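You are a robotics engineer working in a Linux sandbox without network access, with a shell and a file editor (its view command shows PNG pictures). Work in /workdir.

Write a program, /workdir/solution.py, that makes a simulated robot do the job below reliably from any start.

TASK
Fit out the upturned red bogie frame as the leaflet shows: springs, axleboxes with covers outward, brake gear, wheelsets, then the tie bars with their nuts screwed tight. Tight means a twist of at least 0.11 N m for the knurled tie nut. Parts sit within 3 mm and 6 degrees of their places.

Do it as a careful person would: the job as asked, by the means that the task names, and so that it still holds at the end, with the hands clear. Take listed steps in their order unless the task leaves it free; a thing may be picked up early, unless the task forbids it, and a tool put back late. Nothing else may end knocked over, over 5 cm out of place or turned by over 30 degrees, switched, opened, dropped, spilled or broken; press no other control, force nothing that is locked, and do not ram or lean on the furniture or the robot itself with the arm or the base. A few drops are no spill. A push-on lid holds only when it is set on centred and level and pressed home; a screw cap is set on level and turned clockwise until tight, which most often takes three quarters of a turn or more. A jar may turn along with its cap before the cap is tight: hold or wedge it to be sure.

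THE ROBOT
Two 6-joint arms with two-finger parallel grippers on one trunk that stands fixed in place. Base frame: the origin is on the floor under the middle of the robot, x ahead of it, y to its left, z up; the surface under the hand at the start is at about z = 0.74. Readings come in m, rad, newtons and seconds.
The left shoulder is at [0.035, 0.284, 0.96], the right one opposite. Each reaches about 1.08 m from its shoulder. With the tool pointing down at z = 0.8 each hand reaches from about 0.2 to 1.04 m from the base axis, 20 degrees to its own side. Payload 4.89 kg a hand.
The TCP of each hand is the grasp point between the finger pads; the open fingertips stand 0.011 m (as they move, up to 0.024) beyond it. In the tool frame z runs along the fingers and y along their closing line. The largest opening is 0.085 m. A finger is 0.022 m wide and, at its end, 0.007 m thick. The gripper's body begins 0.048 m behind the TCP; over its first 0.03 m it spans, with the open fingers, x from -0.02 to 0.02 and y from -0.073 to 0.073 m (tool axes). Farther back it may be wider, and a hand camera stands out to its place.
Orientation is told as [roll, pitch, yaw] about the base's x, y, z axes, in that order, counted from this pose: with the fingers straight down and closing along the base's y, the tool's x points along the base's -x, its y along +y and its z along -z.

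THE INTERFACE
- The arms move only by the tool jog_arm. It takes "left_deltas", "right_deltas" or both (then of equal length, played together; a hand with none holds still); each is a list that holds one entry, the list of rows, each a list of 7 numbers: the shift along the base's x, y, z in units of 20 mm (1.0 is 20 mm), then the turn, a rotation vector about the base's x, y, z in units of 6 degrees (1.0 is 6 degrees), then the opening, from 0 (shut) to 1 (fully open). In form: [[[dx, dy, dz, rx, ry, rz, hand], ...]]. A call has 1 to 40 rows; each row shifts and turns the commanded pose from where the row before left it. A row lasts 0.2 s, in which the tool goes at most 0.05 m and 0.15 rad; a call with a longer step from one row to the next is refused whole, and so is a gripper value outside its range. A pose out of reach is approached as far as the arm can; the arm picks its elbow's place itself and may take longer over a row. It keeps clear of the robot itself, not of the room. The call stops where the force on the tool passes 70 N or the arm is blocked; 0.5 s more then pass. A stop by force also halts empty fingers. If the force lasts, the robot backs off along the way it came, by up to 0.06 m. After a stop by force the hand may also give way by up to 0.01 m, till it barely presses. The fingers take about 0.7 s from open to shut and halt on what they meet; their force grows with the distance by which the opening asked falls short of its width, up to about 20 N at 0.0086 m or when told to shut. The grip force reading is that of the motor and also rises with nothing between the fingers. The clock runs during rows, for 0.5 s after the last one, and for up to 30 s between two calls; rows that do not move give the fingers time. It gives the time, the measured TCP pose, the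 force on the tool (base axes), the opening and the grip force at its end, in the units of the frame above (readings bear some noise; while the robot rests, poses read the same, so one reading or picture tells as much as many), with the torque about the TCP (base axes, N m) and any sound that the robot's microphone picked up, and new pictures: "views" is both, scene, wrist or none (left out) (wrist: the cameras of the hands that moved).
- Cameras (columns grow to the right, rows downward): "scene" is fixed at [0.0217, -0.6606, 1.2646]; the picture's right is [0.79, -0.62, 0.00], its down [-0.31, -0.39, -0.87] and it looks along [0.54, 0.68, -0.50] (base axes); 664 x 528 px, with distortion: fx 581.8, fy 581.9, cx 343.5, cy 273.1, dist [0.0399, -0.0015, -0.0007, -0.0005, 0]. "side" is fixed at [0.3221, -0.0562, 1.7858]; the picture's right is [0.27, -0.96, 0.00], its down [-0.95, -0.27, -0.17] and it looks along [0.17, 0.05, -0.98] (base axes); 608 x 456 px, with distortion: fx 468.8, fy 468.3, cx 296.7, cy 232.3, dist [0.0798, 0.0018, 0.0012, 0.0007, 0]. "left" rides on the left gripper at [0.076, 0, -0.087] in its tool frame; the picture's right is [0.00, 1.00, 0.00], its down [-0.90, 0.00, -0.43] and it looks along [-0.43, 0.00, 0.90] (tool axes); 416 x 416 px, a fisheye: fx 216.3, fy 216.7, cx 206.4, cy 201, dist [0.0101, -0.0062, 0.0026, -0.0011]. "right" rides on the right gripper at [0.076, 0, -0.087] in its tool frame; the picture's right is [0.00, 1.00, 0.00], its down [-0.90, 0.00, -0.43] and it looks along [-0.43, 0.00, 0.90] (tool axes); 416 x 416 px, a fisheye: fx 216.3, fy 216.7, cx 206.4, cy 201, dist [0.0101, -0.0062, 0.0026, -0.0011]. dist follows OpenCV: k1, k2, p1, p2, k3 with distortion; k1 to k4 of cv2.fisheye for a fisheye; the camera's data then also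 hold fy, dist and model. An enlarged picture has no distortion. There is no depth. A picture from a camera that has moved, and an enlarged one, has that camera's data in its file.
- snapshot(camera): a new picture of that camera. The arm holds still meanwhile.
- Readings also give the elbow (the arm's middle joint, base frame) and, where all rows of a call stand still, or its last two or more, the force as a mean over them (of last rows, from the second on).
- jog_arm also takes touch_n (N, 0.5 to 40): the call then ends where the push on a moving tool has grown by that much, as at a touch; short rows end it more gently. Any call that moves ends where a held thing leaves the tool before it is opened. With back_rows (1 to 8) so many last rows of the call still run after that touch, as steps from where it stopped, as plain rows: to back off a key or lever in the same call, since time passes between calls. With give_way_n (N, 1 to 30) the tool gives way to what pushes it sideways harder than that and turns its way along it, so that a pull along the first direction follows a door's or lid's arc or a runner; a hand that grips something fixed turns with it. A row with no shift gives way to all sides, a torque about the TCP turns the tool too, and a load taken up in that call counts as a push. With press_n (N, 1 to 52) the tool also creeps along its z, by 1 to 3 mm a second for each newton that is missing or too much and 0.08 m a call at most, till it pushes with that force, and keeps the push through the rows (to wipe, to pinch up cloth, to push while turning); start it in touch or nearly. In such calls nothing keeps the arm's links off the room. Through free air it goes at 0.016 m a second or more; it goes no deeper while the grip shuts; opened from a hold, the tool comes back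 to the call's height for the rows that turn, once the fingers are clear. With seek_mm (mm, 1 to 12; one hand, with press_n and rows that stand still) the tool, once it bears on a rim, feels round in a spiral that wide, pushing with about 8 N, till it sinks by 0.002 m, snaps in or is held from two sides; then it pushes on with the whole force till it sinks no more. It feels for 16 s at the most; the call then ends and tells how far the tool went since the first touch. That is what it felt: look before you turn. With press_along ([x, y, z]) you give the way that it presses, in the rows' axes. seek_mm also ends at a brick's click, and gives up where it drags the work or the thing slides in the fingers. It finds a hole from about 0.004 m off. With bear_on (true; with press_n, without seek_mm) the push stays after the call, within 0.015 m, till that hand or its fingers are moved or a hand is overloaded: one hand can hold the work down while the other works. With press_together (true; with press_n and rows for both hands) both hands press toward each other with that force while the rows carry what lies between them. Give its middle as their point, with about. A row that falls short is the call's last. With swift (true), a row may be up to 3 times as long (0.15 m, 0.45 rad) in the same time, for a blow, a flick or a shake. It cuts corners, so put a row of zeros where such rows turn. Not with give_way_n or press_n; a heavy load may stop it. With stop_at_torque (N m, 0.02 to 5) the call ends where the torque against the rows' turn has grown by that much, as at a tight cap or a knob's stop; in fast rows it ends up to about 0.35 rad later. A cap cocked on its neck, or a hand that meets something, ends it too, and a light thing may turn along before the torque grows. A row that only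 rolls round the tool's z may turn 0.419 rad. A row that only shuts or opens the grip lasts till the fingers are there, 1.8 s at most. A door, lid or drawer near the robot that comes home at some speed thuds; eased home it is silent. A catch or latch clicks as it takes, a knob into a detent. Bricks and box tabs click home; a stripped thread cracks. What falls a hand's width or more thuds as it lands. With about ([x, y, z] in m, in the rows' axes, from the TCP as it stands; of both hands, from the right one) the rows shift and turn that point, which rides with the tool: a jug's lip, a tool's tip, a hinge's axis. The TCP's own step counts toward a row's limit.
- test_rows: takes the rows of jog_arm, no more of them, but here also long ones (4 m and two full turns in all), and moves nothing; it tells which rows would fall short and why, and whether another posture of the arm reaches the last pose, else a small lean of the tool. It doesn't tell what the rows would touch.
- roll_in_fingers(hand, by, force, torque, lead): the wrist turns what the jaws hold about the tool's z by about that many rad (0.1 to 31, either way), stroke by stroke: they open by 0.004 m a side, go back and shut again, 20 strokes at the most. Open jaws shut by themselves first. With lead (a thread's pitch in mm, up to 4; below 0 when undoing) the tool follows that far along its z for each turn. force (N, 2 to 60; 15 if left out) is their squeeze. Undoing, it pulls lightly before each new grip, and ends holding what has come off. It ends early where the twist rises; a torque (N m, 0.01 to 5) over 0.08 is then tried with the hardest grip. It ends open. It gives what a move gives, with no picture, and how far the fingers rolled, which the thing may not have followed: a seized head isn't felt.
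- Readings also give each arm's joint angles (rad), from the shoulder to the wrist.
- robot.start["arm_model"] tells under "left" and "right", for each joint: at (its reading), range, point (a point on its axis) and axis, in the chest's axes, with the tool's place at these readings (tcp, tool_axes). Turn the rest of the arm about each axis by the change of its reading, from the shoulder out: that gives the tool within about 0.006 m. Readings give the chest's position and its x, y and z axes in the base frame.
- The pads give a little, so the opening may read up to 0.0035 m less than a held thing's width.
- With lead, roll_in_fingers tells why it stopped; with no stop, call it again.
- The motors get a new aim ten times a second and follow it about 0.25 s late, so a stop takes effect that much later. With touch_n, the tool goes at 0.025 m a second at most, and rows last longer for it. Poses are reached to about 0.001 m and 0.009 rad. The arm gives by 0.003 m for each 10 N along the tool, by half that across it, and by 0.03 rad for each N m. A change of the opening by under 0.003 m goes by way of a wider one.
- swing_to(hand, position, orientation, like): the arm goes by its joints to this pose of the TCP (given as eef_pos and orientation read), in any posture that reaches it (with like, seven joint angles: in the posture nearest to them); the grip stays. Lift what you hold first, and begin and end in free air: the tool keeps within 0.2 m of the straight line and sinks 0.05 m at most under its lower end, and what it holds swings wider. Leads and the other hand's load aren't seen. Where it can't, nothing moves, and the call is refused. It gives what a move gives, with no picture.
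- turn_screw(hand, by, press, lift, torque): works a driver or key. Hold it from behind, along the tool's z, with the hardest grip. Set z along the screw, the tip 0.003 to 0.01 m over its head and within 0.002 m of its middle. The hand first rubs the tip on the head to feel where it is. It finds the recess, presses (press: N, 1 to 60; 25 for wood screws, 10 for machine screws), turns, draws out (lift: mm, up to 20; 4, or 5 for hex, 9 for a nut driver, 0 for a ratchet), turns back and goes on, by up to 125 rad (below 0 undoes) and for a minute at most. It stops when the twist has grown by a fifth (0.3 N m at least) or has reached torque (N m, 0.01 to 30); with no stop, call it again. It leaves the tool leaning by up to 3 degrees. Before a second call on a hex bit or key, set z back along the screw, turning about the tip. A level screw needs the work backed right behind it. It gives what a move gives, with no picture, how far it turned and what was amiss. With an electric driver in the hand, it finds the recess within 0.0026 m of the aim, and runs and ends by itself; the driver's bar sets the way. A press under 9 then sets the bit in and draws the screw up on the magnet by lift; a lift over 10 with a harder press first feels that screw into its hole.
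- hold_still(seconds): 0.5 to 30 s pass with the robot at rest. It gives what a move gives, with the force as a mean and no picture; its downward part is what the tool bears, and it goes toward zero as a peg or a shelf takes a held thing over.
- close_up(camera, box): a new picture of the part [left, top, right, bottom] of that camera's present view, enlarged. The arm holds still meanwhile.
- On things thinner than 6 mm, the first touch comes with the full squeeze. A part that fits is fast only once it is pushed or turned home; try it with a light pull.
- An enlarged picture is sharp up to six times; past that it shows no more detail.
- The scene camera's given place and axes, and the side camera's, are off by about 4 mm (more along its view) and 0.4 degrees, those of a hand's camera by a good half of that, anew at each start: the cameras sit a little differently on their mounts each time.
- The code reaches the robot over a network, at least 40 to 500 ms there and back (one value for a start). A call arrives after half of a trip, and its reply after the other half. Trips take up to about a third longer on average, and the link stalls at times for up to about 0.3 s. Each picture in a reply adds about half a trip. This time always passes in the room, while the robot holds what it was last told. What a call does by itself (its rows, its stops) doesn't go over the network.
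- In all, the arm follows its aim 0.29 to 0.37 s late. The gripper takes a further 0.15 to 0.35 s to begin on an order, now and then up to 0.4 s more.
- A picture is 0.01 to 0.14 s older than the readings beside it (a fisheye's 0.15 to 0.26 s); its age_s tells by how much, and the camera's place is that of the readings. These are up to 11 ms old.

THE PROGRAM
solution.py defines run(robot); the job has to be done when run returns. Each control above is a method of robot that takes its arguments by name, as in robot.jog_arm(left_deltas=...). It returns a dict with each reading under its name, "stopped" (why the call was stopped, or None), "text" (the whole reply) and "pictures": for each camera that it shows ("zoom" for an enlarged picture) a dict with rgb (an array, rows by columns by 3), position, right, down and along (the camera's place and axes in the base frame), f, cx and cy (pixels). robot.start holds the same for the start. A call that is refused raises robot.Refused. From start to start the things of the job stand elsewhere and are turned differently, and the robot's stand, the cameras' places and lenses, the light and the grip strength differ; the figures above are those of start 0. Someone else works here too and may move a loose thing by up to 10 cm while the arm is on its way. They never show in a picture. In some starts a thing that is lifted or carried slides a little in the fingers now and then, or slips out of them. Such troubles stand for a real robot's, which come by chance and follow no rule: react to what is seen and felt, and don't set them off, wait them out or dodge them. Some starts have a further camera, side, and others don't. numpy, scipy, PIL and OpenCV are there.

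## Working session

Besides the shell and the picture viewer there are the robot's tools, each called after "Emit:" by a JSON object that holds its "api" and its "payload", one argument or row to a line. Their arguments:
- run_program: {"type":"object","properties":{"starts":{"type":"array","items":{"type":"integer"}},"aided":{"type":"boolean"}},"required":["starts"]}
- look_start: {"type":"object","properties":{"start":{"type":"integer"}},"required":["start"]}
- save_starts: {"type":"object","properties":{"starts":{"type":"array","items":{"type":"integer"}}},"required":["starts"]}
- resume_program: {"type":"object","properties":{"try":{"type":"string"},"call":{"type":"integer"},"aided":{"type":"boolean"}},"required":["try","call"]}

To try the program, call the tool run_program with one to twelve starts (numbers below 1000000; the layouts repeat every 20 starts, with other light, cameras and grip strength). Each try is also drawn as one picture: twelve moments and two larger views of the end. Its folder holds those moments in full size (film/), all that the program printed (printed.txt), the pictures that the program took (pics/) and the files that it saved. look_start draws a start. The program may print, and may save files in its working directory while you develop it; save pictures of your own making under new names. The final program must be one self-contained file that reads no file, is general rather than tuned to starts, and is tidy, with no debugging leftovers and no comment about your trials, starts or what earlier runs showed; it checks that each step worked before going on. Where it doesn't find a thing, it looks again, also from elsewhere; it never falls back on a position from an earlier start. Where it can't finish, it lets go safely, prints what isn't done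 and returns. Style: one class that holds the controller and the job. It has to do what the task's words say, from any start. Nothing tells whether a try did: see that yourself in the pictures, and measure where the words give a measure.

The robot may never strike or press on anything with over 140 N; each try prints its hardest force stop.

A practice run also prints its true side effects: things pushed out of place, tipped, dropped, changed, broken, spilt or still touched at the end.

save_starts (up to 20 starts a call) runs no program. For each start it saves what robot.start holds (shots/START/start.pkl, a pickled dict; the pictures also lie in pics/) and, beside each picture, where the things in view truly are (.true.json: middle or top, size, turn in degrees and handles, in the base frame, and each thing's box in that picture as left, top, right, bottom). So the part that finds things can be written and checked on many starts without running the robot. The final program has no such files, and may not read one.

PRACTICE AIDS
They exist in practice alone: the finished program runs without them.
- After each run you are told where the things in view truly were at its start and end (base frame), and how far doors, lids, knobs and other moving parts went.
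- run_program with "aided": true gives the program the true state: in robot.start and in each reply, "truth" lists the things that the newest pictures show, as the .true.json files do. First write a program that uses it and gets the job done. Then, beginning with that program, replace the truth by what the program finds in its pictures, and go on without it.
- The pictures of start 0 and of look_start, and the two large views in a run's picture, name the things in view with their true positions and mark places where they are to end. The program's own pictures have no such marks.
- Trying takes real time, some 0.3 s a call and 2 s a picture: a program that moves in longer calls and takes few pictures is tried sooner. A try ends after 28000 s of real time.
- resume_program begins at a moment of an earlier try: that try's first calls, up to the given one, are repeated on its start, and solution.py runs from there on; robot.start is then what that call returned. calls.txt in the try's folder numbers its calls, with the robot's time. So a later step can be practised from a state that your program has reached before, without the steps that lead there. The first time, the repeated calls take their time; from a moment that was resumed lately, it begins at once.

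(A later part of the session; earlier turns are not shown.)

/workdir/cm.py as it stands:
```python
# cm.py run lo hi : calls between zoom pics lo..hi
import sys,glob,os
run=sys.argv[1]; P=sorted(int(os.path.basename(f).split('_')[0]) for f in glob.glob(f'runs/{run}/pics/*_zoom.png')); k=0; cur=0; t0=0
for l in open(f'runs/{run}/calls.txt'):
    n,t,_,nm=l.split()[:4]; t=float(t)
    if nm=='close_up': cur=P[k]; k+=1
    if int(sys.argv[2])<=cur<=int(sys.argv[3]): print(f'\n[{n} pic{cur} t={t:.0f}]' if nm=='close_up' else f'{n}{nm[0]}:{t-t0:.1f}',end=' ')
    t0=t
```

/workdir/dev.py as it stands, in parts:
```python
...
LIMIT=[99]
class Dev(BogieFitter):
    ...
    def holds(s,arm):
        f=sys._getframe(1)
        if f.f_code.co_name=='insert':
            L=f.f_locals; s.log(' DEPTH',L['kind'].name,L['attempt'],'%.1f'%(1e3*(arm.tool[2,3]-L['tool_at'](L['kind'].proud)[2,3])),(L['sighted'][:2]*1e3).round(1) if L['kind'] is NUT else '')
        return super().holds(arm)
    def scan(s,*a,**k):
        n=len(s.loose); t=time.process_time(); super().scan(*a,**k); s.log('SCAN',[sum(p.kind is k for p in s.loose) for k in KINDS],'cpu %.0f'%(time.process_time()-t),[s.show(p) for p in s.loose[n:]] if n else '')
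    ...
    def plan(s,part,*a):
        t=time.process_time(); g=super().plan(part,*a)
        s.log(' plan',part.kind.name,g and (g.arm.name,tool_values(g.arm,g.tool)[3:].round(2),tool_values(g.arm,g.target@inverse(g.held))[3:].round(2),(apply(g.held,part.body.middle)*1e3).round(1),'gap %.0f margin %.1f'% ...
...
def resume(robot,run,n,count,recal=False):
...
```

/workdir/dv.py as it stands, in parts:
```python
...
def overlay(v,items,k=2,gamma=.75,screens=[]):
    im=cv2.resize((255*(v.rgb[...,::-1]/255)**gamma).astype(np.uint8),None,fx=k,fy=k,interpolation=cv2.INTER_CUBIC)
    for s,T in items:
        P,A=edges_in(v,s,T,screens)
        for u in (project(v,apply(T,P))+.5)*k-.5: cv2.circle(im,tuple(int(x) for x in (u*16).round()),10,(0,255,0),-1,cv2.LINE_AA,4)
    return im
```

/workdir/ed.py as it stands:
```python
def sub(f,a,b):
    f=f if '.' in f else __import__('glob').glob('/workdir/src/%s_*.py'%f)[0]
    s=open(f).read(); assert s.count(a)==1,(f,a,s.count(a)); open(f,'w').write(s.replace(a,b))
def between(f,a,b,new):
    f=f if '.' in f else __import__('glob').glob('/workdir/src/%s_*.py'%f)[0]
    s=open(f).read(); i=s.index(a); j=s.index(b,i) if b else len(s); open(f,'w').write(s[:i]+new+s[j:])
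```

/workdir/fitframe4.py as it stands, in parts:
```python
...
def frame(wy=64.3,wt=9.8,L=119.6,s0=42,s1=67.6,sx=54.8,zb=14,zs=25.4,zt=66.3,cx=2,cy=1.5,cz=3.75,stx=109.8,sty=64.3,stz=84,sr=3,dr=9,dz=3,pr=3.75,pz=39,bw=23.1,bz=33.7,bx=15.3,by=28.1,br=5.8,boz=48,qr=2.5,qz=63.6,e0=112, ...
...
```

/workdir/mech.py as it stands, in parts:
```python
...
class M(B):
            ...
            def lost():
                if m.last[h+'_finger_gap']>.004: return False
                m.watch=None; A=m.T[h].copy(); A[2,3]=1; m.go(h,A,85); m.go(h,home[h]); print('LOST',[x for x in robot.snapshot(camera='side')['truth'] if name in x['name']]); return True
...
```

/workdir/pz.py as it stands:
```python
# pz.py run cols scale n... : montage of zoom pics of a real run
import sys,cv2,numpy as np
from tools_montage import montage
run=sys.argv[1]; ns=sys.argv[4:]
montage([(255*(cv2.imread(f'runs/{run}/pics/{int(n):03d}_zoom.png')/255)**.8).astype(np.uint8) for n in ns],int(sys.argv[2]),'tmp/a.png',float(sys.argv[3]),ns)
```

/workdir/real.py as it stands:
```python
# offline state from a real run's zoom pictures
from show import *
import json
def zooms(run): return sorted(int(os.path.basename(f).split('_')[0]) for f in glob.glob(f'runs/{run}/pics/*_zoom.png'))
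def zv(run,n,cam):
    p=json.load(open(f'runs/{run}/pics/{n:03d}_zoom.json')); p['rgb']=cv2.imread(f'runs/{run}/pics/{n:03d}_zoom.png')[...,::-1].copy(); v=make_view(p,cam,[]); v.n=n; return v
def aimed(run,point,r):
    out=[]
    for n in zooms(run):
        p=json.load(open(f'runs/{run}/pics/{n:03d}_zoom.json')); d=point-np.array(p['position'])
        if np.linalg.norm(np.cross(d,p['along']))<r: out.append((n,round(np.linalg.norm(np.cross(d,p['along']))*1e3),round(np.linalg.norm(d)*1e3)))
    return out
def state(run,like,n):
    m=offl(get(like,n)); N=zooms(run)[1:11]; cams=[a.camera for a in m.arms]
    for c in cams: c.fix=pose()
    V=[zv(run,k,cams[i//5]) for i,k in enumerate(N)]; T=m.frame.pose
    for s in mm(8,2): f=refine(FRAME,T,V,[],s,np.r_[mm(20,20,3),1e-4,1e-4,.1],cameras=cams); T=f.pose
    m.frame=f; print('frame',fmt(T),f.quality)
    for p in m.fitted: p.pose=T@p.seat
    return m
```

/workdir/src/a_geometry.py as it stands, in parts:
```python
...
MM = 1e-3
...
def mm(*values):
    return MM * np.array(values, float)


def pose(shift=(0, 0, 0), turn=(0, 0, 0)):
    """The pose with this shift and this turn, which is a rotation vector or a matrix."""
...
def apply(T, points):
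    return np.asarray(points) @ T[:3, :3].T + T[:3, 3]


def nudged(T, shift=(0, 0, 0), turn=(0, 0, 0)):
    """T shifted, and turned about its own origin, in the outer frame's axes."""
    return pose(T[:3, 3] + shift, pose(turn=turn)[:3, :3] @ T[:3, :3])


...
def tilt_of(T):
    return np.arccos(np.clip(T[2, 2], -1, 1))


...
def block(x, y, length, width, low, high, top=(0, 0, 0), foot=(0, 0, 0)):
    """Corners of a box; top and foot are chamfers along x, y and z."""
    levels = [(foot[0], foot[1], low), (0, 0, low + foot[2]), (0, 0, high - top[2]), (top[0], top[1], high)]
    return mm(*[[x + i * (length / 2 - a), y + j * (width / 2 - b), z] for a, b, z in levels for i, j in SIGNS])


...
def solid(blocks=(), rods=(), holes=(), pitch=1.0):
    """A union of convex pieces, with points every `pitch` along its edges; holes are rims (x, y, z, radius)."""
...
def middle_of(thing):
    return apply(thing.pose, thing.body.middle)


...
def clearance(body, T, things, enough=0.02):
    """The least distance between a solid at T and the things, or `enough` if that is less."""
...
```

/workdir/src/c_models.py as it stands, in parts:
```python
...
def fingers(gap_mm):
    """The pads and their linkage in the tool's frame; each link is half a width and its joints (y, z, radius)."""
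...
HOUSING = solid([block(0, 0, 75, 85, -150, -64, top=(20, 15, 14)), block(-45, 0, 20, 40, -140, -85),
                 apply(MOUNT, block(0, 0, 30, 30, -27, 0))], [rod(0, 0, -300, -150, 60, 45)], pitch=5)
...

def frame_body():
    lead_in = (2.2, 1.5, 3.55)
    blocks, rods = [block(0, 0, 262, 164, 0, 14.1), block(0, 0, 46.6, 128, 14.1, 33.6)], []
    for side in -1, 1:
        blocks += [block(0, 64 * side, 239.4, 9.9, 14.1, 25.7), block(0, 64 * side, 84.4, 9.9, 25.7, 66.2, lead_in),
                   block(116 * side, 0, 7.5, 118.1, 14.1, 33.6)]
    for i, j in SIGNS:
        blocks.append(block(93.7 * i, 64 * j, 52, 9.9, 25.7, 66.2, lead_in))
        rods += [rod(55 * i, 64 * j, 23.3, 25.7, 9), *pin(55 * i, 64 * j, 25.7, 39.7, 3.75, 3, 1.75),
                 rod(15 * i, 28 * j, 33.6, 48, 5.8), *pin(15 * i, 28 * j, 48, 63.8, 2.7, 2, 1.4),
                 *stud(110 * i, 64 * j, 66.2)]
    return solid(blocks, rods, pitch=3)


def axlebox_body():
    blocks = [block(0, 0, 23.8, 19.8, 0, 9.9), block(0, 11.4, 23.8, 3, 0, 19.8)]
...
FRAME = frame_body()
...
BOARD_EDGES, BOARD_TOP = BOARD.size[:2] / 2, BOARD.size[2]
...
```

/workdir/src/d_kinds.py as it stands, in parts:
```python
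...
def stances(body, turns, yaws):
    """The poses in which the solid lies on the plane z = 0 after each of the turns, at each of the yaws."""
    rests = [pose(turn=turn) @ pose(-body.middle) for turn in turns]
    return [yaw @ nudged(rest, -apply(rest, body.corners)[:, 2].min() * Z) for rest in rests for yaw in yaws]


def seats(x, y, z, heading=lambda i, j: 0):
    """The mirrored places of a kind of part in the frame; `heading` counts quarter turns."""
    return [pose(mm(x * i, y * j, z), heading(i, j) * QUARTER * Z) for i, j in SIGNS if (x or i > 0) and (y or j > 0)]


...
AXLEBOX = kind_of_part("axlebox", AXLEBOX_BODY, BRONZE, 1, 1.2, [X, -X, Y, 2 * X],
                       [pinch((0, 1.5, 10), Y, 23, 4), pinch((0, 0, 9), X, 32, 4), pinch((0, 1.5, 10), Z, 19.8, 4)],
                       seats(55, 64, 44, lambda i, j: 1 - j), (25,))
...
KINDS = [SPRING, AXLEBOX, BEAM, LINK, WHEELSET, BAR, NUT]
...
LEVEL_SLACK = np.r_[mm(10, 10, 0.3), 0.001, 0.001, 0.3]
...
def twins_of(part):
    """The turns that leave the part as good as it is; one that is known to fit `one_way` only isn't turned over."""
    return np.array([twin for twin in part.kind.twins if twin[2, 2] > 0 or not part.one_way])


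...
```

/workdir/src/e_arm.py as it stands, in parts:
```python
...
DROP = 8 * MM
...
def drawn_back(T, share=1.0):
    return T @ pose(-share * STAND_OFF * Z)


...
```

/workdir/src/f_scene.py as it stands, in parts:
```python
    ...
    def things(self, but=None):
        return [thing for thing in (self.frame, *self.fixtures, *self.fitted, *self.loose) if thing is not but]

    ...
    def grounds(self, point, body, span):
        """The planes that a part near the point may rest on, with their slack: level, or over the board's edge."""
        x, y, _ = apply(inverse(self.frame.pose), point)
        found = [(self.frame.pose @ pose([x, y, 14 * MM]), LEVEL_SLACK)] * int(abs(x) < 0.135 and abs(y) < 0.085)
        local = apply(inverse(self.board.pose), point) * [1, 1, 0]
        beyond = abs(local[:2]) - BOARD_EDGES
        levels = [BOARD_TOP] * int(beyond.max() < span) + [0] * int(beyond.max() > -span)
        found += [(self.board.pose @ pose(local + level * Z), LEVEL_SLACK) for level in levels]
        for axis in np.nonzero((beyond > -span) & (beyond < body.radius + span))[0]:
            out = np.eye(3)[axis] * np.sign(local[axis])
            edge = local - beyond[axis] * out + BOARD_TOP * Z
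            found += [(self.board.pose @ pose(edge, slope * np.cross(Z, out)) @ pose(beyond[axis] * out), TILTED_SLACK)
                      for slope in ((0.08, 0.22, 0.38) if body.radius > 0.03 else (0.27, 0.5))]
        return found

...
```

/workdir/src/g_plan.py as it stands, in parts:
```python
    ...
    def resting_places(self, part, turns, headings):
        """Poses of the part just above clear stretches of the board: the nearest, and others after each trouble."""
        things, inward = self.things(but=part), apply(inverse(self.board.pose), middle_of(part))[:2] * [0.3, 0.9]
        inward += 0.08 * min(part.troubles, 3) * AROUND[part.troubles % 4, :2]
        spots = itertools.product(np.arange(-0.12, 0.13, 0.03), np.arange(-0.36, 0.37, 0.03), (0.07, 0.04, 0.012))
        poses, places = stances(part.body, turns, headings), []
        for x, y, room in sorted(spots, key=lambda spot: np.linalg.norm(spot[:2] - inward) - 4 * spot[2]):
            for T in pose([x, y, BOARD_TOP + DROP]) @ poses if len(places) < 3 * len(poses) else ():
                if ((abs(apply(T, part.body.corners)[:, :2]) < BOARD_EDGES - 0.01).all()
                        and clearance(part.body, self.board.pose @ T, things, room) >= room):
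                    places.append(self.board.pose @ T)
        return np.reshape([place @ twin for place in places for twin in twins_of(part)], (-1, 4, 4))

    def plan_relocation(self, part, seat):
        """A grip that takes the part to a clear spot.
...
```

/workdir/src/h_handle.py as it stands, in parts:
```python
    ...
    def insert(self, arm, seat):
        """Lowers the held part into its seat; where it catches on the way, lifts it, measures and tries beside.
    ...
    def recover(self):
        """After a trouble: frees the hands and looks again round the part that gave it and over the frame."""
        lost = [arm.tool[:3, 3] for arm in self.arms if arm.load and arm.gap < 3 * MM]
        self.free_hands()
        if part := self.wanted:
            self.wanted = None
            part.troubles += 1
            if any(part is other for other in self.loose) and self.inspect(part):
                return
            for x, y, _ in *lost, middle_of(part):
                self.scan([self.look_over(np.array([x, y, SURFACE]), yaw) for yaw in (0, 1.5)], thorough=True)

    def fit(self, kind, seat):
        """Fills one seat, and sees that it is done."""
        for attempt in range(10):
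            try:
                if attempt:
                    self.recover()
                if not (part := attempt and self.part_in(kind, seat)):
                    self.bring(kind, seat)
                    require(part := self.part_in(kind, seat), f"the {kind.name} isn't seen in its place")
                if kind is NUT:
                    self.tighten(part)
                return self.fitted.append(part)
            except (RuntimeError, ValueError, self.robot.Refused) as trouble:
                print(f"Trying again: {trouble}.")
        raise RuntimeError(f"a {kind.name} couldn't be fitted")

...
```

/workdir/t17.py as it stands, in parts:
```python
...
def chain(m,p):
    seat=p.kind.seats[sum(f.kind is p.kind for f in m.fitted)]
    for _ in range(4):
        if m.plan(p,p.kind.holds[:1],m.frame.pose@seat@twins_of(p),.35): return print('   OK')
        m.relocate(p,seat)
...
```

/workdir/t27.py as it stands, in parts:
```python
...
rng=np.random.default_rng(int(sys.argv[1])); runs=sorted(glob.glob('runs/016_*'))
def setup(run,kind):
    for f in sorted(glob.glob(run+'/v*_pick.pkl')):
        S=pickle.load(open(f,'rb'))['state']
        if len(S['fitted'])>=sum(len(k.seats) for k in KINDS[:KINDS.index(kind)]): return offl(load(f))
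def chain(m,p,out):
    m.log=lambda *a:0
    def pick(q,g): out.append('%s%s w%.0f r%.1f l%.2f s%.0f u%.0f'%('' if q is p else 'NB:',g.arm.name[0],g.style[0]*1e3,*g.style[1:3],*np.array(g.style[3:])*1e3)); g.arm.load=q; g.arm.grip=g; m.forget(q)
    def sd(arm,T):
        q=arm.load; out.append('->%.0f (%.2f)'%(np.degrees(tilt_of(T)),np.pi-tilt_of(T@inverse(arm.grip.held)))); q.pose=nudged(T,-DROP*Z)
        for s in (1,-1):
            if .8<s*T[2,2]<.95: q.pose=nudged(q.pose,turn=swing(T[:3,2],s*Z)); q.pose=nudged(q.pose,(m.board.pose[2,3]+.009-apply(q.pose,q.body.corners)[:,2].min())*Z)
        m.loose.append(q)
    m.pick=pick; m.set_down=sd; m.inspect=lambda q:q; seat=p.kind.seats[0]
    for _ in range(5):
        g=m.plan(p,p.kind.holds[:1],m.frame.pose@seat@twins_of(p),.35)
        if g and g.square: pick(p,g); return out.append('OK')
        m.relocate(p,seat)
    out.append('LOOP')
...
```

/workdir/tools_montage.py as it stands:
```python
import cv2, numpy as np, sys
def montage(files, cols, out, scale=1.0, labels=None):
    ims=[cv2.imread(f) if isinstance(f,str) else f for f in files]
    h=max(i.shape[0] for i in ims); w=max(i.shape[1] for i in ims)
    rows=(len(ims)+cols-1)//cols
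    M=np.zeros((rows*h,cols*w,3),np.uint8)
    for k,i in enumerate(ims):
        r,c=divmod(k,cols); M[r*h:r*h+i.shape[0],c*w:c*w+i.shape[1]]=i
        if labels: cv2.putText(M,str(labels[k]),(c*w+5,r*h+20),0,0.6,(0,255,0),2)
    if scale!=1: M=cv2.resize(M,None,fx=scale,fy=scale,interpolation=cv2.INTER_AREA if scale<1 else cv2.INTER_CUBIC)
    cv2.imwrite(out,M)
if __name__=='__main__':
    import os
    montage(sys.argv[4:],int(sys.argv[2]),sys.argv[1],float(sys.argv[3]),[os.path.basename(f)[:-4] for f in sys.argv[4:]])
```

View /workdir/tmp/a.png

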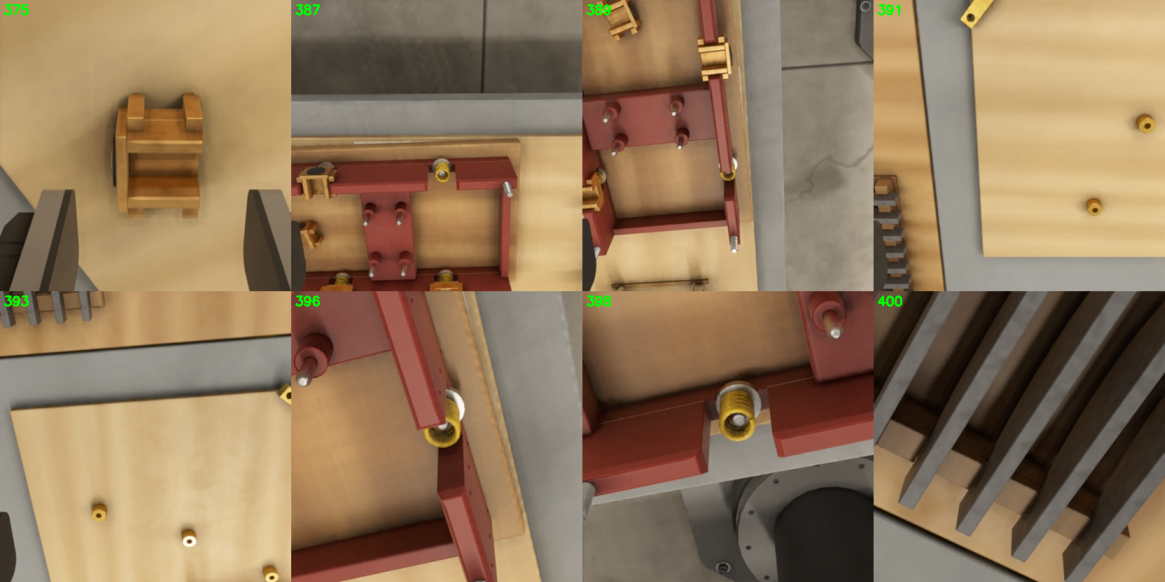

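```bash
cd /workdir && cat t24.py t25.py; python cm.py 020_start116 540 800 | cut -c1-130
```

```text
from show import *
for run in sys.argv[1:]:
    F=sorted(glob.glob(f'runs/{run}/v*.pkl')); V=[load(f) for f in F if 'survey' in f][:10]; first=load([f for f in F if 'inspect' in f][0]); m=offl(first); m.log=lambda *a:0; old=m.loose; m.loose=[]; m.fixtures=m.fixtures[:1]; t=time.process_time(); m.scan(V,False)
    print(run[9:],[sum(p.kind is k for p in m.loose) for k in KINDS],'cpu %.0f'%(time.process_time()-t),[m.show(p) for p in m.loose if min(np.linalg.norm(middle_of(p)-middle_of(o)) for o in old)>.01],flush=True)
# inspect regression: compare with what the run itself found
from show import *
import re
for run in sys.argv[1:]:
    L=open(f'runs/{run}/log.txt').read(); n=0; t=time.process_time(); o=[]
    for a,b,rest in re.findall(r'pic v(\d+)_inspect.*\n(?:.* mv .*\n)+.*pic v(\d+)_inspect.*\n((?:.* ident .*\n)+)',L):
        name,q,p,tl=re.findall(r'ident (.*) q(\S+) \[(.*)\] tilt (\S+)',rest)[-1]; p=np.array(p.split(),float)
        V=[get(run,a),get(run,b)]; m=offl(V[0]); m.log=lambda *a:0; m.look_round=lambda *a:V; g=min(m.loose,key=lambda p:np.linalg.norm(middle_of(p)-V[0].raw['target'])); r=m.inspect(g); n+=1
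        if (float(q)>.38)!=bool(r) or r and (r.kind.name!=name or np.linalg.norm(middle_of(r)*1e3-p)>1 or r.quality<float(q)-.04): o.append((a,name,q,p.tolist(),tl,r and m.show(r)))
    print(run[9:],n,'cpu %.1f'%((time.process_time()-t)/n),*o,flush=True)

[494 pic543 t=878] 495j:3.9 
[496 pic545 t=882] 497j:4.3 
[498 pic547 t=886] 499j:3.9 
[500 pic549 t=890] 501t:0.8 502j:2.9 
[503 pic552 t=894] 504j:1.2 505j:0.8 506j:0.9 507j:0.9 508j:0.9 509j:2.4 510j:0.9 511j:1.6 512j:3.4 
[513 pic563 t=907] 
[514 pic564 t=907] 515j:3.9 516j:0.8 517j:0.9 518j:0.9 519j:0.9 520j:0.9 521j:0.9 522j:0.8 523j:2.8 524j:0.9 525j:1.3 526j:1.8 527
[528 pic578 t=927] 529j:4.0 
[530 pic580 t=931] 531j:3.7 
[532 pic582 t=935] 533j:4.0 
[534 pic584 t=939] 535t:1.3 536t:3.2 537j:4.9 
[538 pic589 t=948] 539j:1.1 540j:0.9 541j:2.3 542j:2.1 543j:2.7 544j:0.9 545j:0.9 546j:0.8 547j:3.5 548j:0.9 549j:1.5 550j:2.3 551
[552 pic603 t=971] 553j:3.9 
[554 pic605 t=975] 555t:1.1 556t:2.0 557j:4.1 
[558 pic609 t=982] 559j:1.2 560j:0.9 561j:0.9 562j:2.2 563j:0.9 564j:2.3 565j:2.7 566j:3.5 567j:0.9 568j:1.5 569j:2.2 570j:2.5 
[571 pic623 t=1004] 572j:3.9 
[573 pic625 t=1008] 574t:2.7 575t:2.2 576j:4.1 
[577 pic629 t=1017] 578j:1.1 579j:0.9 580j:0.9 581j:0.9 582j:0.9 583j:0.9 584j:0.9 585j:0.8 586j:2.3 587j:2.3 588j:2.7 589j:0.9 59
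[601 pic653 t=1048] 602j:3.9 
[603 pic656 t=1052] 604t:1.6 605t:2.0 606j:4.0 
[607 pic660 t=1060] 608j:1.2 609j:0.8 610j:0.9 611j:0.9 612j:0.9 613j:2.2 614j:2.4 615j:2.7 616j:0.8 617j:0.9 618j:0.9 619j:0.9 62
[625 pic678 t=1086] 626j:3.9 
[627 pic680 t=1090] 628t:2.5 629t:2.2 630j:4.1 
[631 pic684 t=1099] 632j:1.2 633j:0.9 634j:0.9 635j:0.9 636j:2.2 637j:2.3 638j:2.7 639j:0.9 640j:0.9 641j:0.8 642j:0.9 643j:0.9 64
[654 pic708 t=1130] 655j:3.9 
[656 pic710 t=1134] 657j:3.0 
[658 pic712 t=1137] 659j:3.9 
[660 pic714 t=1141] 661j:3.3 
[662 pic716 t=1144] 663j:3.9 
[664 pic718 t=1148] 665t:0.6 666j:3.7 
[667 pic721 t=1153] 668j:1.1 669j:0.9 670j:0.9 671j:0.8 672j:2.3 673j:1.5 674j:2.7 
[675 pic729 t=1163] 
[676 pic730 t=1163] 677j:1.8 678j:0.9 679j:0.9 680j:0.9 681j:0.8 682j:0.9 683j:0.9 684j:3.4 685j:0.9 686j:1.5 687j:1.4 688j:3.2 
[689 pic744 t=1180] 690j:4.0 
[691 pic746 t=1184] 692j:3.0 
[693 pic748 t=1188] 694j:3.9 
[695 pic750 t=1192] 696t:1.5 697t:1.2 698j:4.1 
[699 pic754 t=1198] 700j:1.2 701j:0.9 702j:0.9 703j:0.9 704j:0.9 705j:0.9 706j:0.8 707j:2.3 708j:2.1 709j:3.2 710j:0.9 711j:0.9 71
[719 pic774 t=1227] 720j:3.9 
[721 pic777 t=1231] 722t:1.0 723j:3.2 
[724 pic780 t=1235] 725j:1.2 726j:0.8 727j:0.9 728j:0.9 729j:2.3 730j:1.7 731j:3.3 
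[732 pic788 t=1246] 
[733 pic789 t=1246] 734j:1.9 735j:0.8 736j:0.9 737j:0.9 738j:0.9 739j:2.5 740j:1.2 741j:1.7 
[742 pic798 t=1257] 
[743 pic799 t=1258] 744j:1.8 745j:0.9 746j:0.8 747j:0.9 748j:3.3 749j:0.9 750j:1.5 751j:1.5 752j:3.1 
```

```bash
cd /workdir && python pz.py 020_start116 5 0.6 582 584 589 603 605 609 623 629 653 660 678 684 708 750 754
```

```text
(no output)
```

View /workdir/tmp/a.png

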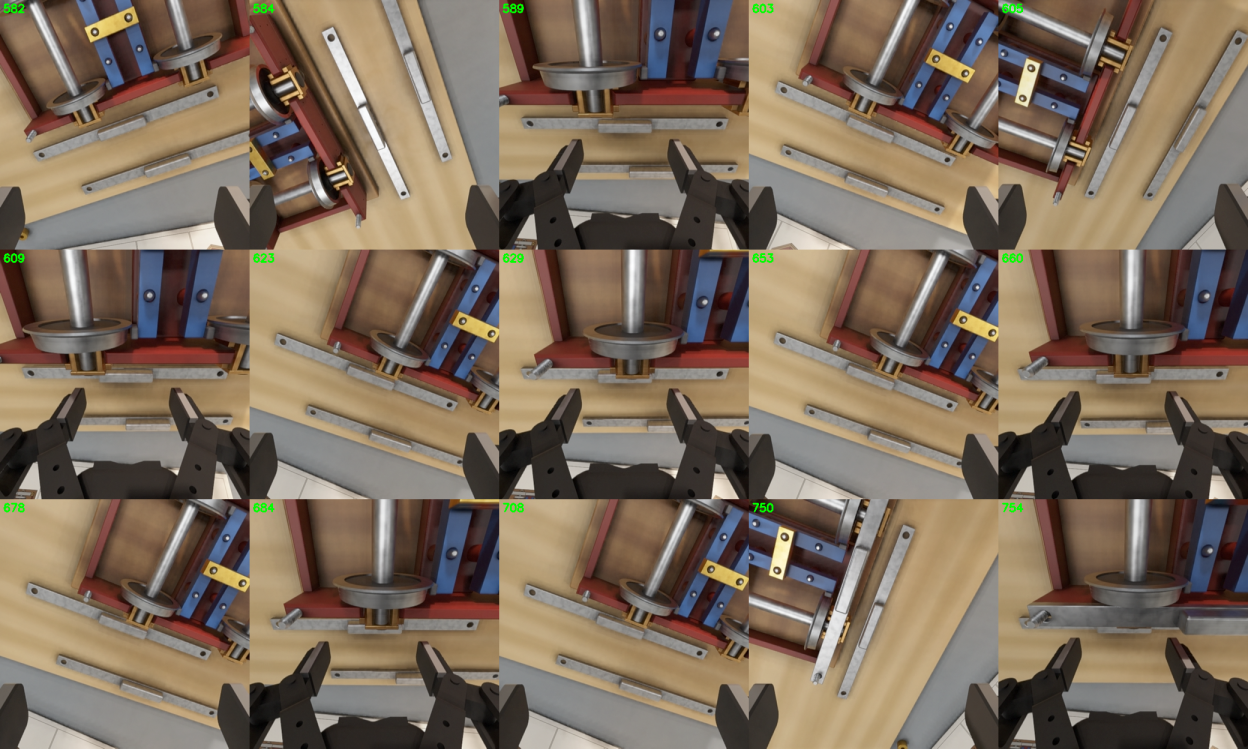

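```bash
cd /workdir && python - <<'E'
from ed import *
between('g','''        spots = itertools.product(np.arange(-0.12''','''        return np.reshape''','''        spots = itertools.product(np.arange(-0.12, 0.13, 0.03), np.arange(-0.36, 0.37, 0.03), (0.07, 0.04, 0.018))
        tall = [thing for thing in things if thing.body.size[2] > 0.05]
        poses, places = stances(part.body, turns, headings), []
        for x, y, room in sorted(spots, key=lambda spot: np.linalg.norm(spot[:2] - inward) - 4 * spot[2]):
            for T in pose([x, y, BOARD_TOP + DROP]) @ poses if len(places) < 3 * len(poses) else ():
                if ((abs(apply(T, part.body.corners)[:, :2]) < BOARD_EDGES - 0.01).all()
                        and all(clearance(part.body, self.board.pose @ T, others, least) >= least
                                for others, least in ((things, room), (tall, 0.04)))):
                    places.append(self.board.pose @ T)
''')
sub('c','''    return solid(blocks, rods, pitch=3)


def axlebox''','''    body = solid(blocks, rods, pitch=3)
    del body.pieces[0]  # The base plate is ground that parts may lie on; it covers nothing in a picture.
    return body


def axlebox''')
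sub('h','raise RuntimeError(f"a {kind.name} couldn\'t be fitted")','raise RuntimeError(f"one {kind.name} couldn\'t be fitted")')
E
python lint.py; grep -n "pieces" src/*.py | cut -c1-120; cat > t29.py <<'E'
from real import *
import t27
run='020_start130'; m=state(run,'016_start90',74); print(len(m.fitted)); m.loose=[p for p in m.loose if p.kind is not AXLEBOX]; base=list(m.loose); R,L=[a.camera for a in m.arms]
for ns,c in [((387,389),L),((447,449,451,453),R),((485,487,489,491),R),((539,541,543,545),R)]:
    m.loose=list(base); m.scan([zv(run,n,c) for n in ns],True)
p=[p for p in m.loose if np.linalg.norm(middle_of(p)-[.633,-.11,.773])<.02][0]; out=[]; t27.chain(m,p,out); print(out)
E
python t29.py
```

```text
1322 lines; over 120: 0
src/a_geometry.py:104:    """A union of convex pieces, with points every `pitch` along its edges; holes are rims (x, y, 
src/a_geometry.py:114:    pieces = [hull.points[hull.vertices] for hull in hulls]
src/a_geometry.py:116:                  wire=None, pitch=pitch * MM, pieces=pieces, corners=np.concatenate(pieces))
src/b_vision.py:117:        for piece in thing.body.pieces:
src/c_models.py:54:    del body.pieces[0]  # The base plate is ground that parts may lie on; it covers nothing in a pictTraceback (most recent call last):
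  File "/workdir/t29.py", line 2, in <module>
    import t27
  File "/workdir/t27.py", line 4, in <module>
    rng=np.random.default_rng(int(sys.argv[1])); runs=sorted(glob.glob('runs/016_*'))
                                  ~~~~~~~~^^^
IndexError: list index out of range
```

```bash
cd /workdir && sed -i "s/state(run,'016_start90',74)/state(run,'016_start90',77)/" t29.py; python t29.py 1 | cut -c1-600
```

```text
frame [621.6 -20.2 749.4] [-0.  -0.  91.7] 0.6852854488025224
7
   0.0 SCAN [0, 0, 2, 2, 2, 2, 9] cpu 10 ['nut q0.36 [ 636.1 -104.8  770.6] tilt 90', 'nut q0.37 [540.1 -55.3 757. ] tilt 102', 'nut q0.50 [543.5  96.1 756.8] tilt 70', 'nut q0.57 [ 631.  -107.2  757. ] tilt 90', 'brake link q0.52 [ 627.5 -123.4  769.9] tilt 90', 'nut q0.65 [638.  -97.  756.6] tilt 90']
   0.0 SCAN [0, 1, 2, 4, 2, 2, 5] cpu 11 ['brake link q0.36 [672.  107.9 754.5] tilt 0', 'brake link q0.52 [553.5 105.2 754.8] tilt 90', 'axlebox q0.61 [ 626.9 -107.1  773.3] tilt 0', 'brake link q0.83 [ 564.7 -157.3  755.6] tilt 90', 'nut q0.53 [ 545.6 -152.4  747.9] tilt 90']
   0.0 SCAN [0, 1, 2, 4, 2, 2, 5] cpu 8 ['brake link q0.29 [678.2 111.8 754.6] tilt 0', 'brake link q0.34 [555.5 108.7 755.3] tilt 90', 'axlebox q0.66 [ 629.2 -103.7  773.2] tilt 0', 'brake link q0.60 [ 686.  -110.6  769.8] tilt 90', 'nut q0.48 [ 703.5 -133.4  756.9] tilt 90']
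   0.0 SCAN [0, 2, 2, 2, 2, 2, 4] cpu 8 ['brake link q0.40 [541.6  82.8 755.6] tilt 90', 'axlebox q0.60 [ 631.5 -113.3  773.3] tilt 0', 'axlebox q0.50 [ 531.5 -144.6  763. ] tilt 93']
['r w23 r0.0 l0.00 s0 u0', '->0 (0.00)', 'r w23 r0.0 l0.00 s0 u0', '->0 (0.00)', 'r w23 r0.0 l0.00 s0 u0', '->0 (0.00)', 'r w23 r0.0 l0.00 s0 u0', '->0 (0.00)', 'r w23 r0.0 l0.00 s0 u0', '->0 (0.00)', 'LOOP']
```

```bash
cd /workdir && python - <<'E'
from ed import *
sub('c','''    del body.pieces[0]  # The base plate is ground that parts may lie on; it covers nothing in a picture.
''','''    body.pieces[:1] = [block(x * side, y * side, length, width, 0, 14.1) for side in (-1, 1)
                       for x, y, length, width in ((0, 72, 262, 20), (122, 0, 18, 164))]
''')
sub('c','''def frame_body():
''','''def frame_body():
    """Parts may lie on the floor between the walls, so only the base plate's rim counts as covering a picture."""
''')
sub('t27.py','seat=p.kind.seats[0]','seat=p.kind.seats[sum(f.kind is p.kind for f in m.fitted)]')
E
cat >> t29.py <<'E'
montage([overlay(zv(run,n,c),[(FRAME,m.frame.pose)],1.5) for n,c in((387,L),(451,R),(543,R))],3,'tmp/a.png',.7)
E
python t29.py 1 | cut -c1-600
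```

```text
frame [621.6 -20.2 749.4] [-0.  -0.  91.7] 0.6852854488025224
7
   0.0 SCAN [0, 0, 2, 2, 2, 2, 7] cpu 5 ['nut q0.36 [ 636.1 -104.8  770.6] tilt 90', 'nut q0.57 [ 631.  -107.2  757. ] tilt 90', 'brake link q0.52 [ 627.5 -123.4  769.9] tilt 90', 'nut q0.65 [638.  -97.  756.6] tilt 90']
   0.0 SCAN [0, 1, 2, 1, 2, 2, 5] cpu 5 ['nut q0.41 [540.9 -41.5 747.8] tilt 90', 'axlebox q0.61 [ 626.9 -107.1  773.3] tilt 0']
   0.0 SCAN [0, 1, 2, 1, 2, 2, 4] cpu 3 ['axlebox q0.44 [ 633.2 -102.5  773.3] tilt 0']
   0.0 SCAN [0, 1, 2, 1, 2, 2, 4] cpu 3 ['axlebox q0.60 [ 631.5 -113.3  773.3] tilt 0']
['r w23 r0.0 l0.00 s0 u0', 'OK']
```

View /workdir/tmp/a.png

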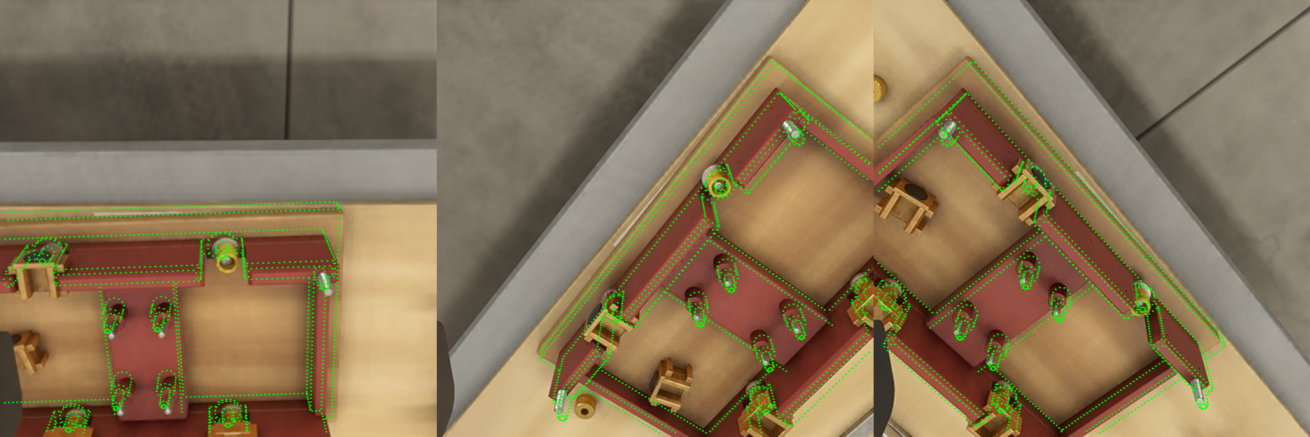

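```bash
cd /workdir && python - <<'E'
from ed import *
sub('t29.py','[((387,389),L),((447,449,451,453),R),((485,487,489,491),R),((539,541,543,545),R)]','[((387,389),R),((447,449,451,453),L),((485,487,489,491),L),((539,541,543,545),L)]')
E
python t29.py 1 | cut -c1-400; (python t24.py 016_start92 016_start93 016_start99 016_start81 016_start97 016_start80 > tmp/f1.txt & python t24.py 016_start85 016_start88 016_start90 016_start95 016_start86 016_start83 > tmp/f2.txt; wait); cat tmp/f1.txt tmp/f2.txt | cut -c1-250
```

```text
frame [621.6 -20.2 749.4] [-0.  -0.  91.7] 0.6852854488025224
7
   0.0 SCAN [0, 1, 2, 1, 2, 2, 4] cpu 1 ['axlebox q0.55 [ 632.4 -109.2  773.3] tilt 0']
   0.0 SCAN [0, 1, 2, 1, 2, 2, 4] cpu 2 ['axlebox q0.61 [ 631.9 -108.5  773.3] tilt 0']
   0.0 SCAN [0, 1, 2, 1, 2, 2, 4] cpu 2 ['axlebox q0.44 [ 635.7 -107.3  773.3] tilt 0']
   0.0 SCAN [0, 2, 2, 1, 2, 2, 4] cpu 4 ['axlebox q0.30 [539.9 371.9 760.3] tilt 19', 'axlebox q0.58 [ 631.9 -108.9  773.3] tilt 0']
['r w23 r0.0 l0.00 s0 u2', 'OK']
92 [2, 4, 2, 1, 2, 2, 6] cpu 40 []
93 [5, 4, 2, 1, 2, 2, 3] cpu 27 []
99 [4, 5, 2, 1, 2, 2, 4] cpu 42 []
81 [4, 6, 2, 1, 2, 2, 4] cpu 39 []
97 [4, 5, 2, 1, 2, 2, 4] cpu 31 []
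80 [4, 5, 2, 1, 2, 2, 4] cpu 37 []
85 [4, 5, 2, 1, 2, 2, 4] cpu 32 []
88 [4, 4, 2, 1, 2, 2, 4] cpu 33 []
90 [4, 4, 2, 1, 2, 2, 6] cpu 29 []
95 [4, 6, 2, 1, 2, 2, 7] cpu 42 []
86 [4, 5, 2, 1, 2, 2, 4] cpu 37 []
83 [4, 5, 2, 1, 2, 2, 4] cpu 41 []
```

```bash
cd /workdir && python - <<'E'
from ed import *
sub('c','''    body.pieces[:1] = [block(x * side, y * side, length, width, 0, 14.1) for side in (-1, 1)
                       for x, y, length, width in ((0, 72, 262, 20), (122, 0, 18, 164))]
''','''    body.pieces[:2] = [block(x * side, y * side, *size) for side in (-1, 1) for x, y, *size in
                       ((0, 72, 262, 20, 0, 14.1), (122, 0, 18, 164, 0, 14.1), (22.3, 0, 2, 128, 14.1, 33.6))]
''')
sub('c','''    """Parts may lie on the floor between the walls, so only the base plate's rim counts as covering a picture."""
''','''    """Parts may lie on the base plate and the bolster, so only the rims of those count as covering a picture."""
''')
sub('f','''        found = [(self.frame.pose @ pose([x, y, 14 * MM]), LEVEL_SLACK)] * int(abs(x) < 0.135 and abs(y) < 0.085)
''','''        found = [(self.frame.pose @ pose([x, y, level]), LEVEL_SLACK)
                 for half, level in mm((135, 14.1), (30, 33.6)) if abs(x) < half and abs(y) < 0.085]
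''')
sub('h','looks again round the part that gave it and over the frame.','looks again for the part that gave it, also where it was lost.')
E
python lint.py; python t29.py 1 | cut -c1-300; cat > solution.py <<'E'
import sys; sys.path.insert(0,'/workdir')
import dev
dev.LIMIT[0]=4
def run(robot): dev.resume(robot,'016_start90',77,1,True)
E
```

```text
1325 lines; over 120: 0
frame [621.6 -20.2 749.4] [-0.  -0.  91.7] 0.6852854488025224
7
   0.0 SCAN [0, 1, 2, 1, 2, 2, 4] cpu 1 ['axlebox q0.55 [ 632.4 -109.2  773.4] tilt 0']
   0.0 SCAN [0, 1, 2, 1, 2, 2, 4] cpu 2 ['axlebox q0.61 [ 631.9 -108.5  773.4] tilt 0']
   0.0 SCAN [0, 1, 2, 1, 2, 2, 4] cpu 2 ['axlebox q0.43 [ 635.7 -107.2  773.4] tilt 0']
   0.0 SCAN [0, 2, 2, 1, 2, 2, 4] cpu 4 ['axlebox q0.30 [539.9 371.9 760.3] tilt 19', 'axlebox q0.58 [ 631.9 -108.9  773.4] tilt 0']
['r w23 r0.0 l0.00 s0 u2', 'OK']
```

Emit:
{"api": "resume_program", "payload": {
  "try": "020_start130",
  "call": 340
}}

```text
start 130: the program ran to its end; ended at 1064 s after 106 calls; force stops 0; side effects: none; picture: runs/021_start130/film.png
truly, at the start (base frame, m): bogie frame middle [0.622, -0.021, 0.791], turned -88.0 degrees; yellow coil spring middle [0.621, -0.431, 0.749], turned 85.0 degrees; bronze axlebox middle [0.652, -0.331, 0.759], turned 59.0 degrees; yellow coil spring middle [0.554, -0.218, 0.758], turned -59.0 degrees; bronze axlebox middle [0.834, -0.165, 0.759], turned -158.0 degrees; yellow coil spring middle [0.86, -0.373, 0.758], turned 2.0 degrees; bronze axlebox middle [0.864, -0.263, 0.759], turned 105.0 degrees; yellow coil spring middle [0.738, -0.321, 0.758], turned -172.0 degrees; bronze axlebox middle [0.776, -0.425, 0.751], turned -24.0 degrees; wheelset middle [0.65, 0.314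, 0.78], turned -90.0 degrees; tie bar middle [0.792, 0.0, 0.757], turned -90.0 degrees; blue brake beam middle [0.894, 0.096, 0.748], turned 7.0 degrees; wheelset middle [0.65, 0.214, 0.78], turned -90.0 degrees; tie bar middle [0.838, 0.0, 0.757], turned -90.0 degrees; blue brake beam middle [0.706, 0.405, 0.761], turned -42.0 degrees; brass brake link middle [0.587, -0.389, 0.754], turned -40.0 degrees
truly, at the end (base frame, m): bogie frame middle [0.622, -0.021, 0.791], turned -88.0 degrees; yellow coil spring middle [0.687, -0.074, 0.784], turned 80.0 degrees; bronze axlebox middle [0.558, -0.077, 0.803], turned -88.0 degrees; yellow coil spring middle [0.56, -0.077, 0.784], turned 27.0 degrees; bronze axlebox middle [0.689, -0.073, 0.803], turned 92.0 degrees; yellow coil spring middle [0.556, 0.033, 0.784], turned -76.0 degrees; bronze axlebox middle [0.686, 0.037, 0.803], turned 92.0 degrees; yellow coil spring middle [0.684, 0.036, 0.784], turned 112.0 degrees; bronze axlebox middle [0.554, 0.032, 0.803], turned -88.0 degrees; wheelset middle [0.65, 0.314, 0.78], turned -90.0 degrees; tie bar middle [0.792, 0.0, 0.757], turned -90.0 degrees; blue brake beam middle [0.894, 0.096, 0.748], turned 7.0 degrees; wheelset middle [0.65, 0.214, 0.78], turned -90.0 degrees; tie bar middle [0.838, 0.0, 0.757], turned -90.0 degrees; blue brake beam middle [0.706, 0.406, 0.761], turned -42.0 degrees; brass brake link middle [0.587, -0.389, 0.754], turned -40.0 degrees
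fitted 8
```

```bash
cd /workdir && cat > t30.py <<'E'
# fuzz: parts dropped in / beside the frame; prints the least clearance on the way in and out
from t27 import *
def way(m,q,g):
    th=m.things(but=q); f=fingers(round(g.gap/MM)); b=drawn_back(g.tool)
    a=min(clearance(body,T,th,.01) for T in [drawn_back(g.tool,.5)]+[nudged(b,h*Z) for h in np.arange(0,.1,.012)] for body in(f,HOUSING))
    f=fingers(round(g.width/MM)); o=min(clearance(body,nudged(T,h*Z),th,.01) for h in np.arange(.01,.1,.008) for body,T in((f,g.tool),(HOUSING,g.tool),(q.body,q.pose)))
    return 'in %.0f out %.0f'%(a*1e3,o*1e3)
for it in range(int(sys.argv[2])):
    kind=KINDS[int(sys.argv[3]) if sys.argv[3:] else rng.choice([0,1,3,6,6])]; run=runs[rng.integers(len(runs))]; m=setup(run,kind)
    c=[p for p in m.loose if p.kind is kind]
    if not c: continue
    p=c[0]
    for _ in range(2000):
        st=kind.fallen if rng.random()<.6 else kind.upright; st=st[rng.integers(len(st))]
        xy=rng.uniform(-1,1,2)*[.16,.11]; on=(abs(xy)<[.131,.082]).all()
        p.pose=m.frame.pose@pose([*xy,.0141*on])@st
        if clearance(p.body,nudged(p.pose,MM*Z),m.things(but=p))>.0005: break
    out=[kind.name,(xy*1e3).round(),'t%.0f'%np.degrees(tilt_of(p.pose))]; t=time.process_time(); m.log=lambda *a:0
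    seat=kind.seats[sum(f.kind is kind for f in m.fitted)]
    g=m.plan(p,kind.holds[:1],m.frame.pose@seat@twins_of(p),.35) or m.plan_relocation(p,seat)
    print(*out,g and 'w%.0f r%.1f l%.2f s%.0f u%.0f '%(g.style[0]*1e3,*g.style[1:3],*np.array(g.style[3:])*1e3)+way(m,p,g),'cpu %.0f'%(time.process_time()-t),flush=True)
E
(timeout 560 python t30.py 3 40 > tmp/f1.txt 2>&1 &  timeout 560 python t30.py 4 40 > tmp/f2.txt 2>&1; wait); cat tmp/f1.txt tmp/f2.txt
```

```text
nut [-35.   4.] t0 None cpu 126
spring [ 76. 100.] t90 None cpu 41
nut [ -66. -110.] t0 w15 r0.0 l0.00 s0 u0 in 10 out 10 cpu 0
nut [  87. -103.] t90 w12 r0.0 l0.15 s0 u0 in 6 out 6 cpu 7
brake link [ 34. 104.] t0 w13 r0.2 l-0.15 s0 u4 in 8 out 5 cpu 1
nut [-143.  -29.] t0 w15 r0.0 l0.00 s3 u0 in 6 out 4 cpu 1
spring [-92.  10.] t0 w14 r0.0 l0.00 s0 u0 in 4 out 6 cpu 0
nut [ 58. -29.] t90 None cpu 94
spring [ 88. -23.] t90 w14 r0.0 l0.00 s0 u4 in 9 out 6 cpu 7
brake link [-49.  -4.] t90 w11 r-0.2 l0.00 s-6 u4 in 6 out 8 cpu 28
spring [-79.  -4.] t0 w14 r0.0 l0.00 s0 u0 in 8 out 9 cpu 1
nut [ 66. -91.] t90 None cpu 38
spring [ 53. -37.] t90 w14 r0.0 l0.00 s0 u4 in 8 out 7 cpu 9
brake link [-88.   8.] t90 w11 r0.0 l0.00 s6 u2 in 5 out 6 cpu 21
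axlebox [ 54. -21.] t0 w23 r0.0 l-0.15 s0 u2 in 8 out 7 cpu 0
axlebox [-61. -28.] t0 w23 r0.0 l0.00 s0 u2 in 8 out 9 cpu 0
brake link [  5. -75.] t90 None cpu 98
nut [ 21. 102.] t0 w15 r0.0 l0.00 s3 u0 in 8 out 8 cpu 0
brake link [60. 13.] t90 w44 r0.0 l0.30 s0 u4 in 5 out 5 cpu 25
nut [129.  -5.] t0 w15 r0.0 l0.00 s6 u2 in 4 out 1 cpu 2
brake link [155. -29.] t0 w44 r0.0 l0.00 s-6 u0 in 9 out 9 cpu 3
nut [35. 45.] t0 None cpu 119
spring [147. -33.] t90 w14 r0.0 l0.00 s6 u4 in 9 out 4 cpu 7
brake link [64.  6.] t90 w11 r0.0 l0.00 s0 u0 in 10 out 10 cpu 27
spring [ 46. -29.] t90 w14 r0.0 l0.00 s0 u4 in 9 out 5 cpu 11
brake link [-130.  -78.] t0 w44 r0.0 l0.00 s0 u2 in 5 out 3 cpu 3
brake link [82.  2.] t90 w44 r0.0 l0.00 s-6 u2 in 6 out 7 cpu 25
nut [-69. -46.] t0 None cpu 112
spring [-68.   0.] t0 w14 r0.0 l0.00 s0 u0 in 10 out 10 cpu 1
spring [ 87. -96.] t0 w14 r0.0 l0.00 s-6 u0 in 9 out 8 cpu 0
spring [-83. 102.] t90 None cpu 51
nut [106. 107.] t90 w15 r0.0 l-0.60 s-3 u0 in 10 out 7 cpu 2
spring [ 80. -25.] t0 w14 r0.0 l0.00 s0 u0 in 10 out 10 cpu 1
axlebox [ 62. -38.] t90 None cpu 131
```

```bash
cd /workdir && cat > t31.py <<'E'
# lying spring/nut beside the frame at several headings: full chain
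from t27 import *
kind=KINDS[int(sys.argv[2])]; side=int(sys.argv[1])*2-1
for run in runs[0],runs[5]:
  for k in (0,2,3,4,6):
    m=setup(run,kind); p=[p for p in m.loose if p.kind is kind][0]; p.pose=m.frame.pose@pose([.076,.1*side,0])@kind.fallen[k]
    out=[run[-2:],k,(middle_of(p)*1e3).round()]; t=time.process_time()
    try: chain(m,p,out)
    except RuntimeError as e: out.append('FAIL '+str(e))
    print(*out,'cpu %.0f'%(time.process_time()-t),flush=True)
E
(timeout 560 python t31.py 0 0 > tmp/f1.txt 2>&1 &  timeout 560 python t31.py 1 0 > tmp/f2.txt 2>&1; wait); cat tmp/f1.txt tmp/f2.txt | sed 's/r0.0 //g'
```

```text
80 0 [605.  76. 756.] l w14 l0.60 s3 u4 ->0 (0.97) r w14 l0.00 s0 u0 OK cpu 4
80 2 [605.  76. 756.] l w14 l0.95 s6 u4 ->0 (0.62) l w14 l0.00 s0 u0 OK cpu 4
80 3 [605.  76. 756.] NB:r w12 l0.00 s0 u0 ->0 (0.00) NB:r w12 l0.00 s0 u0 ->0 (0.00) NB:r w12 l0.00 s0 u0 ->0 (0.00) NB:r w12 l0.00 s0 u0 ->0 (0.00) NB:r w12 l0.00 s0 u0 ->0 (0.00) LOOP cpu 286
80 0 [405.  76. 756.] l w14 l-0.60 s-3 u4 ->180 (0.97) r w14 l0.00 s0 u0 OK cpu 3
80 2 [405.  76. 756.] l w14 l-0.95 s-6 u4 ->180 (0.62) r w14 l0.00 s0 u0 OK cpu 4
80 3 [405.  76. 756.] FAIL the spring can't be gripped where it lies cpu 58
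80 4 [405.  76. 756.] FAIL the spring can't be gripped where it lies cpu 54
80 6 [405.  76. 756.] l w18 l0.00 s0 u0 ->90 (0.00) l w14 l0.60 s6 u2 ->180 (0.97) l w14 l0.00 s0 u0 OK cpu 10
88 0 [455.  76. 756.] NB:l w23 l-0.15 s0 u0 ->0 (0.15) l w14 l-0.60 s-3 u4 ->180 (0.97) r w14 l0.00 s0 u0 OK cpu 59
88 2 [455.  76. 756.] NB:l w23 l-0.15 s0 u0 ->0 (0.15) l w14 l-0.95 s-6 u4 ->180 (0.62) r w14 l0.00 s0 u0 OK cpu 48
88 3 [455.  76. 756.] NB:l w23 l-0.15 s0 u0 ->0 (0.15) FAIL the spring can't be gripped where it lies cpu 92
88 4 [455.  76. 756.] NB:l w23 l-0.15 s0 u0 ->0 (0.15) FAIL the spring can't be gripped where it lies cpu 90
88 6 [455.  76. 756.] NB:l w23 l-0.15 s0 u0 ->0 (0.15) l w18 l0.00 s0 u0 ->90 (0.00) r w14 l-0.60 s-6 u2 ->180 (0.97) r w14 l0.00 s0 u0 OK cpu 54
```

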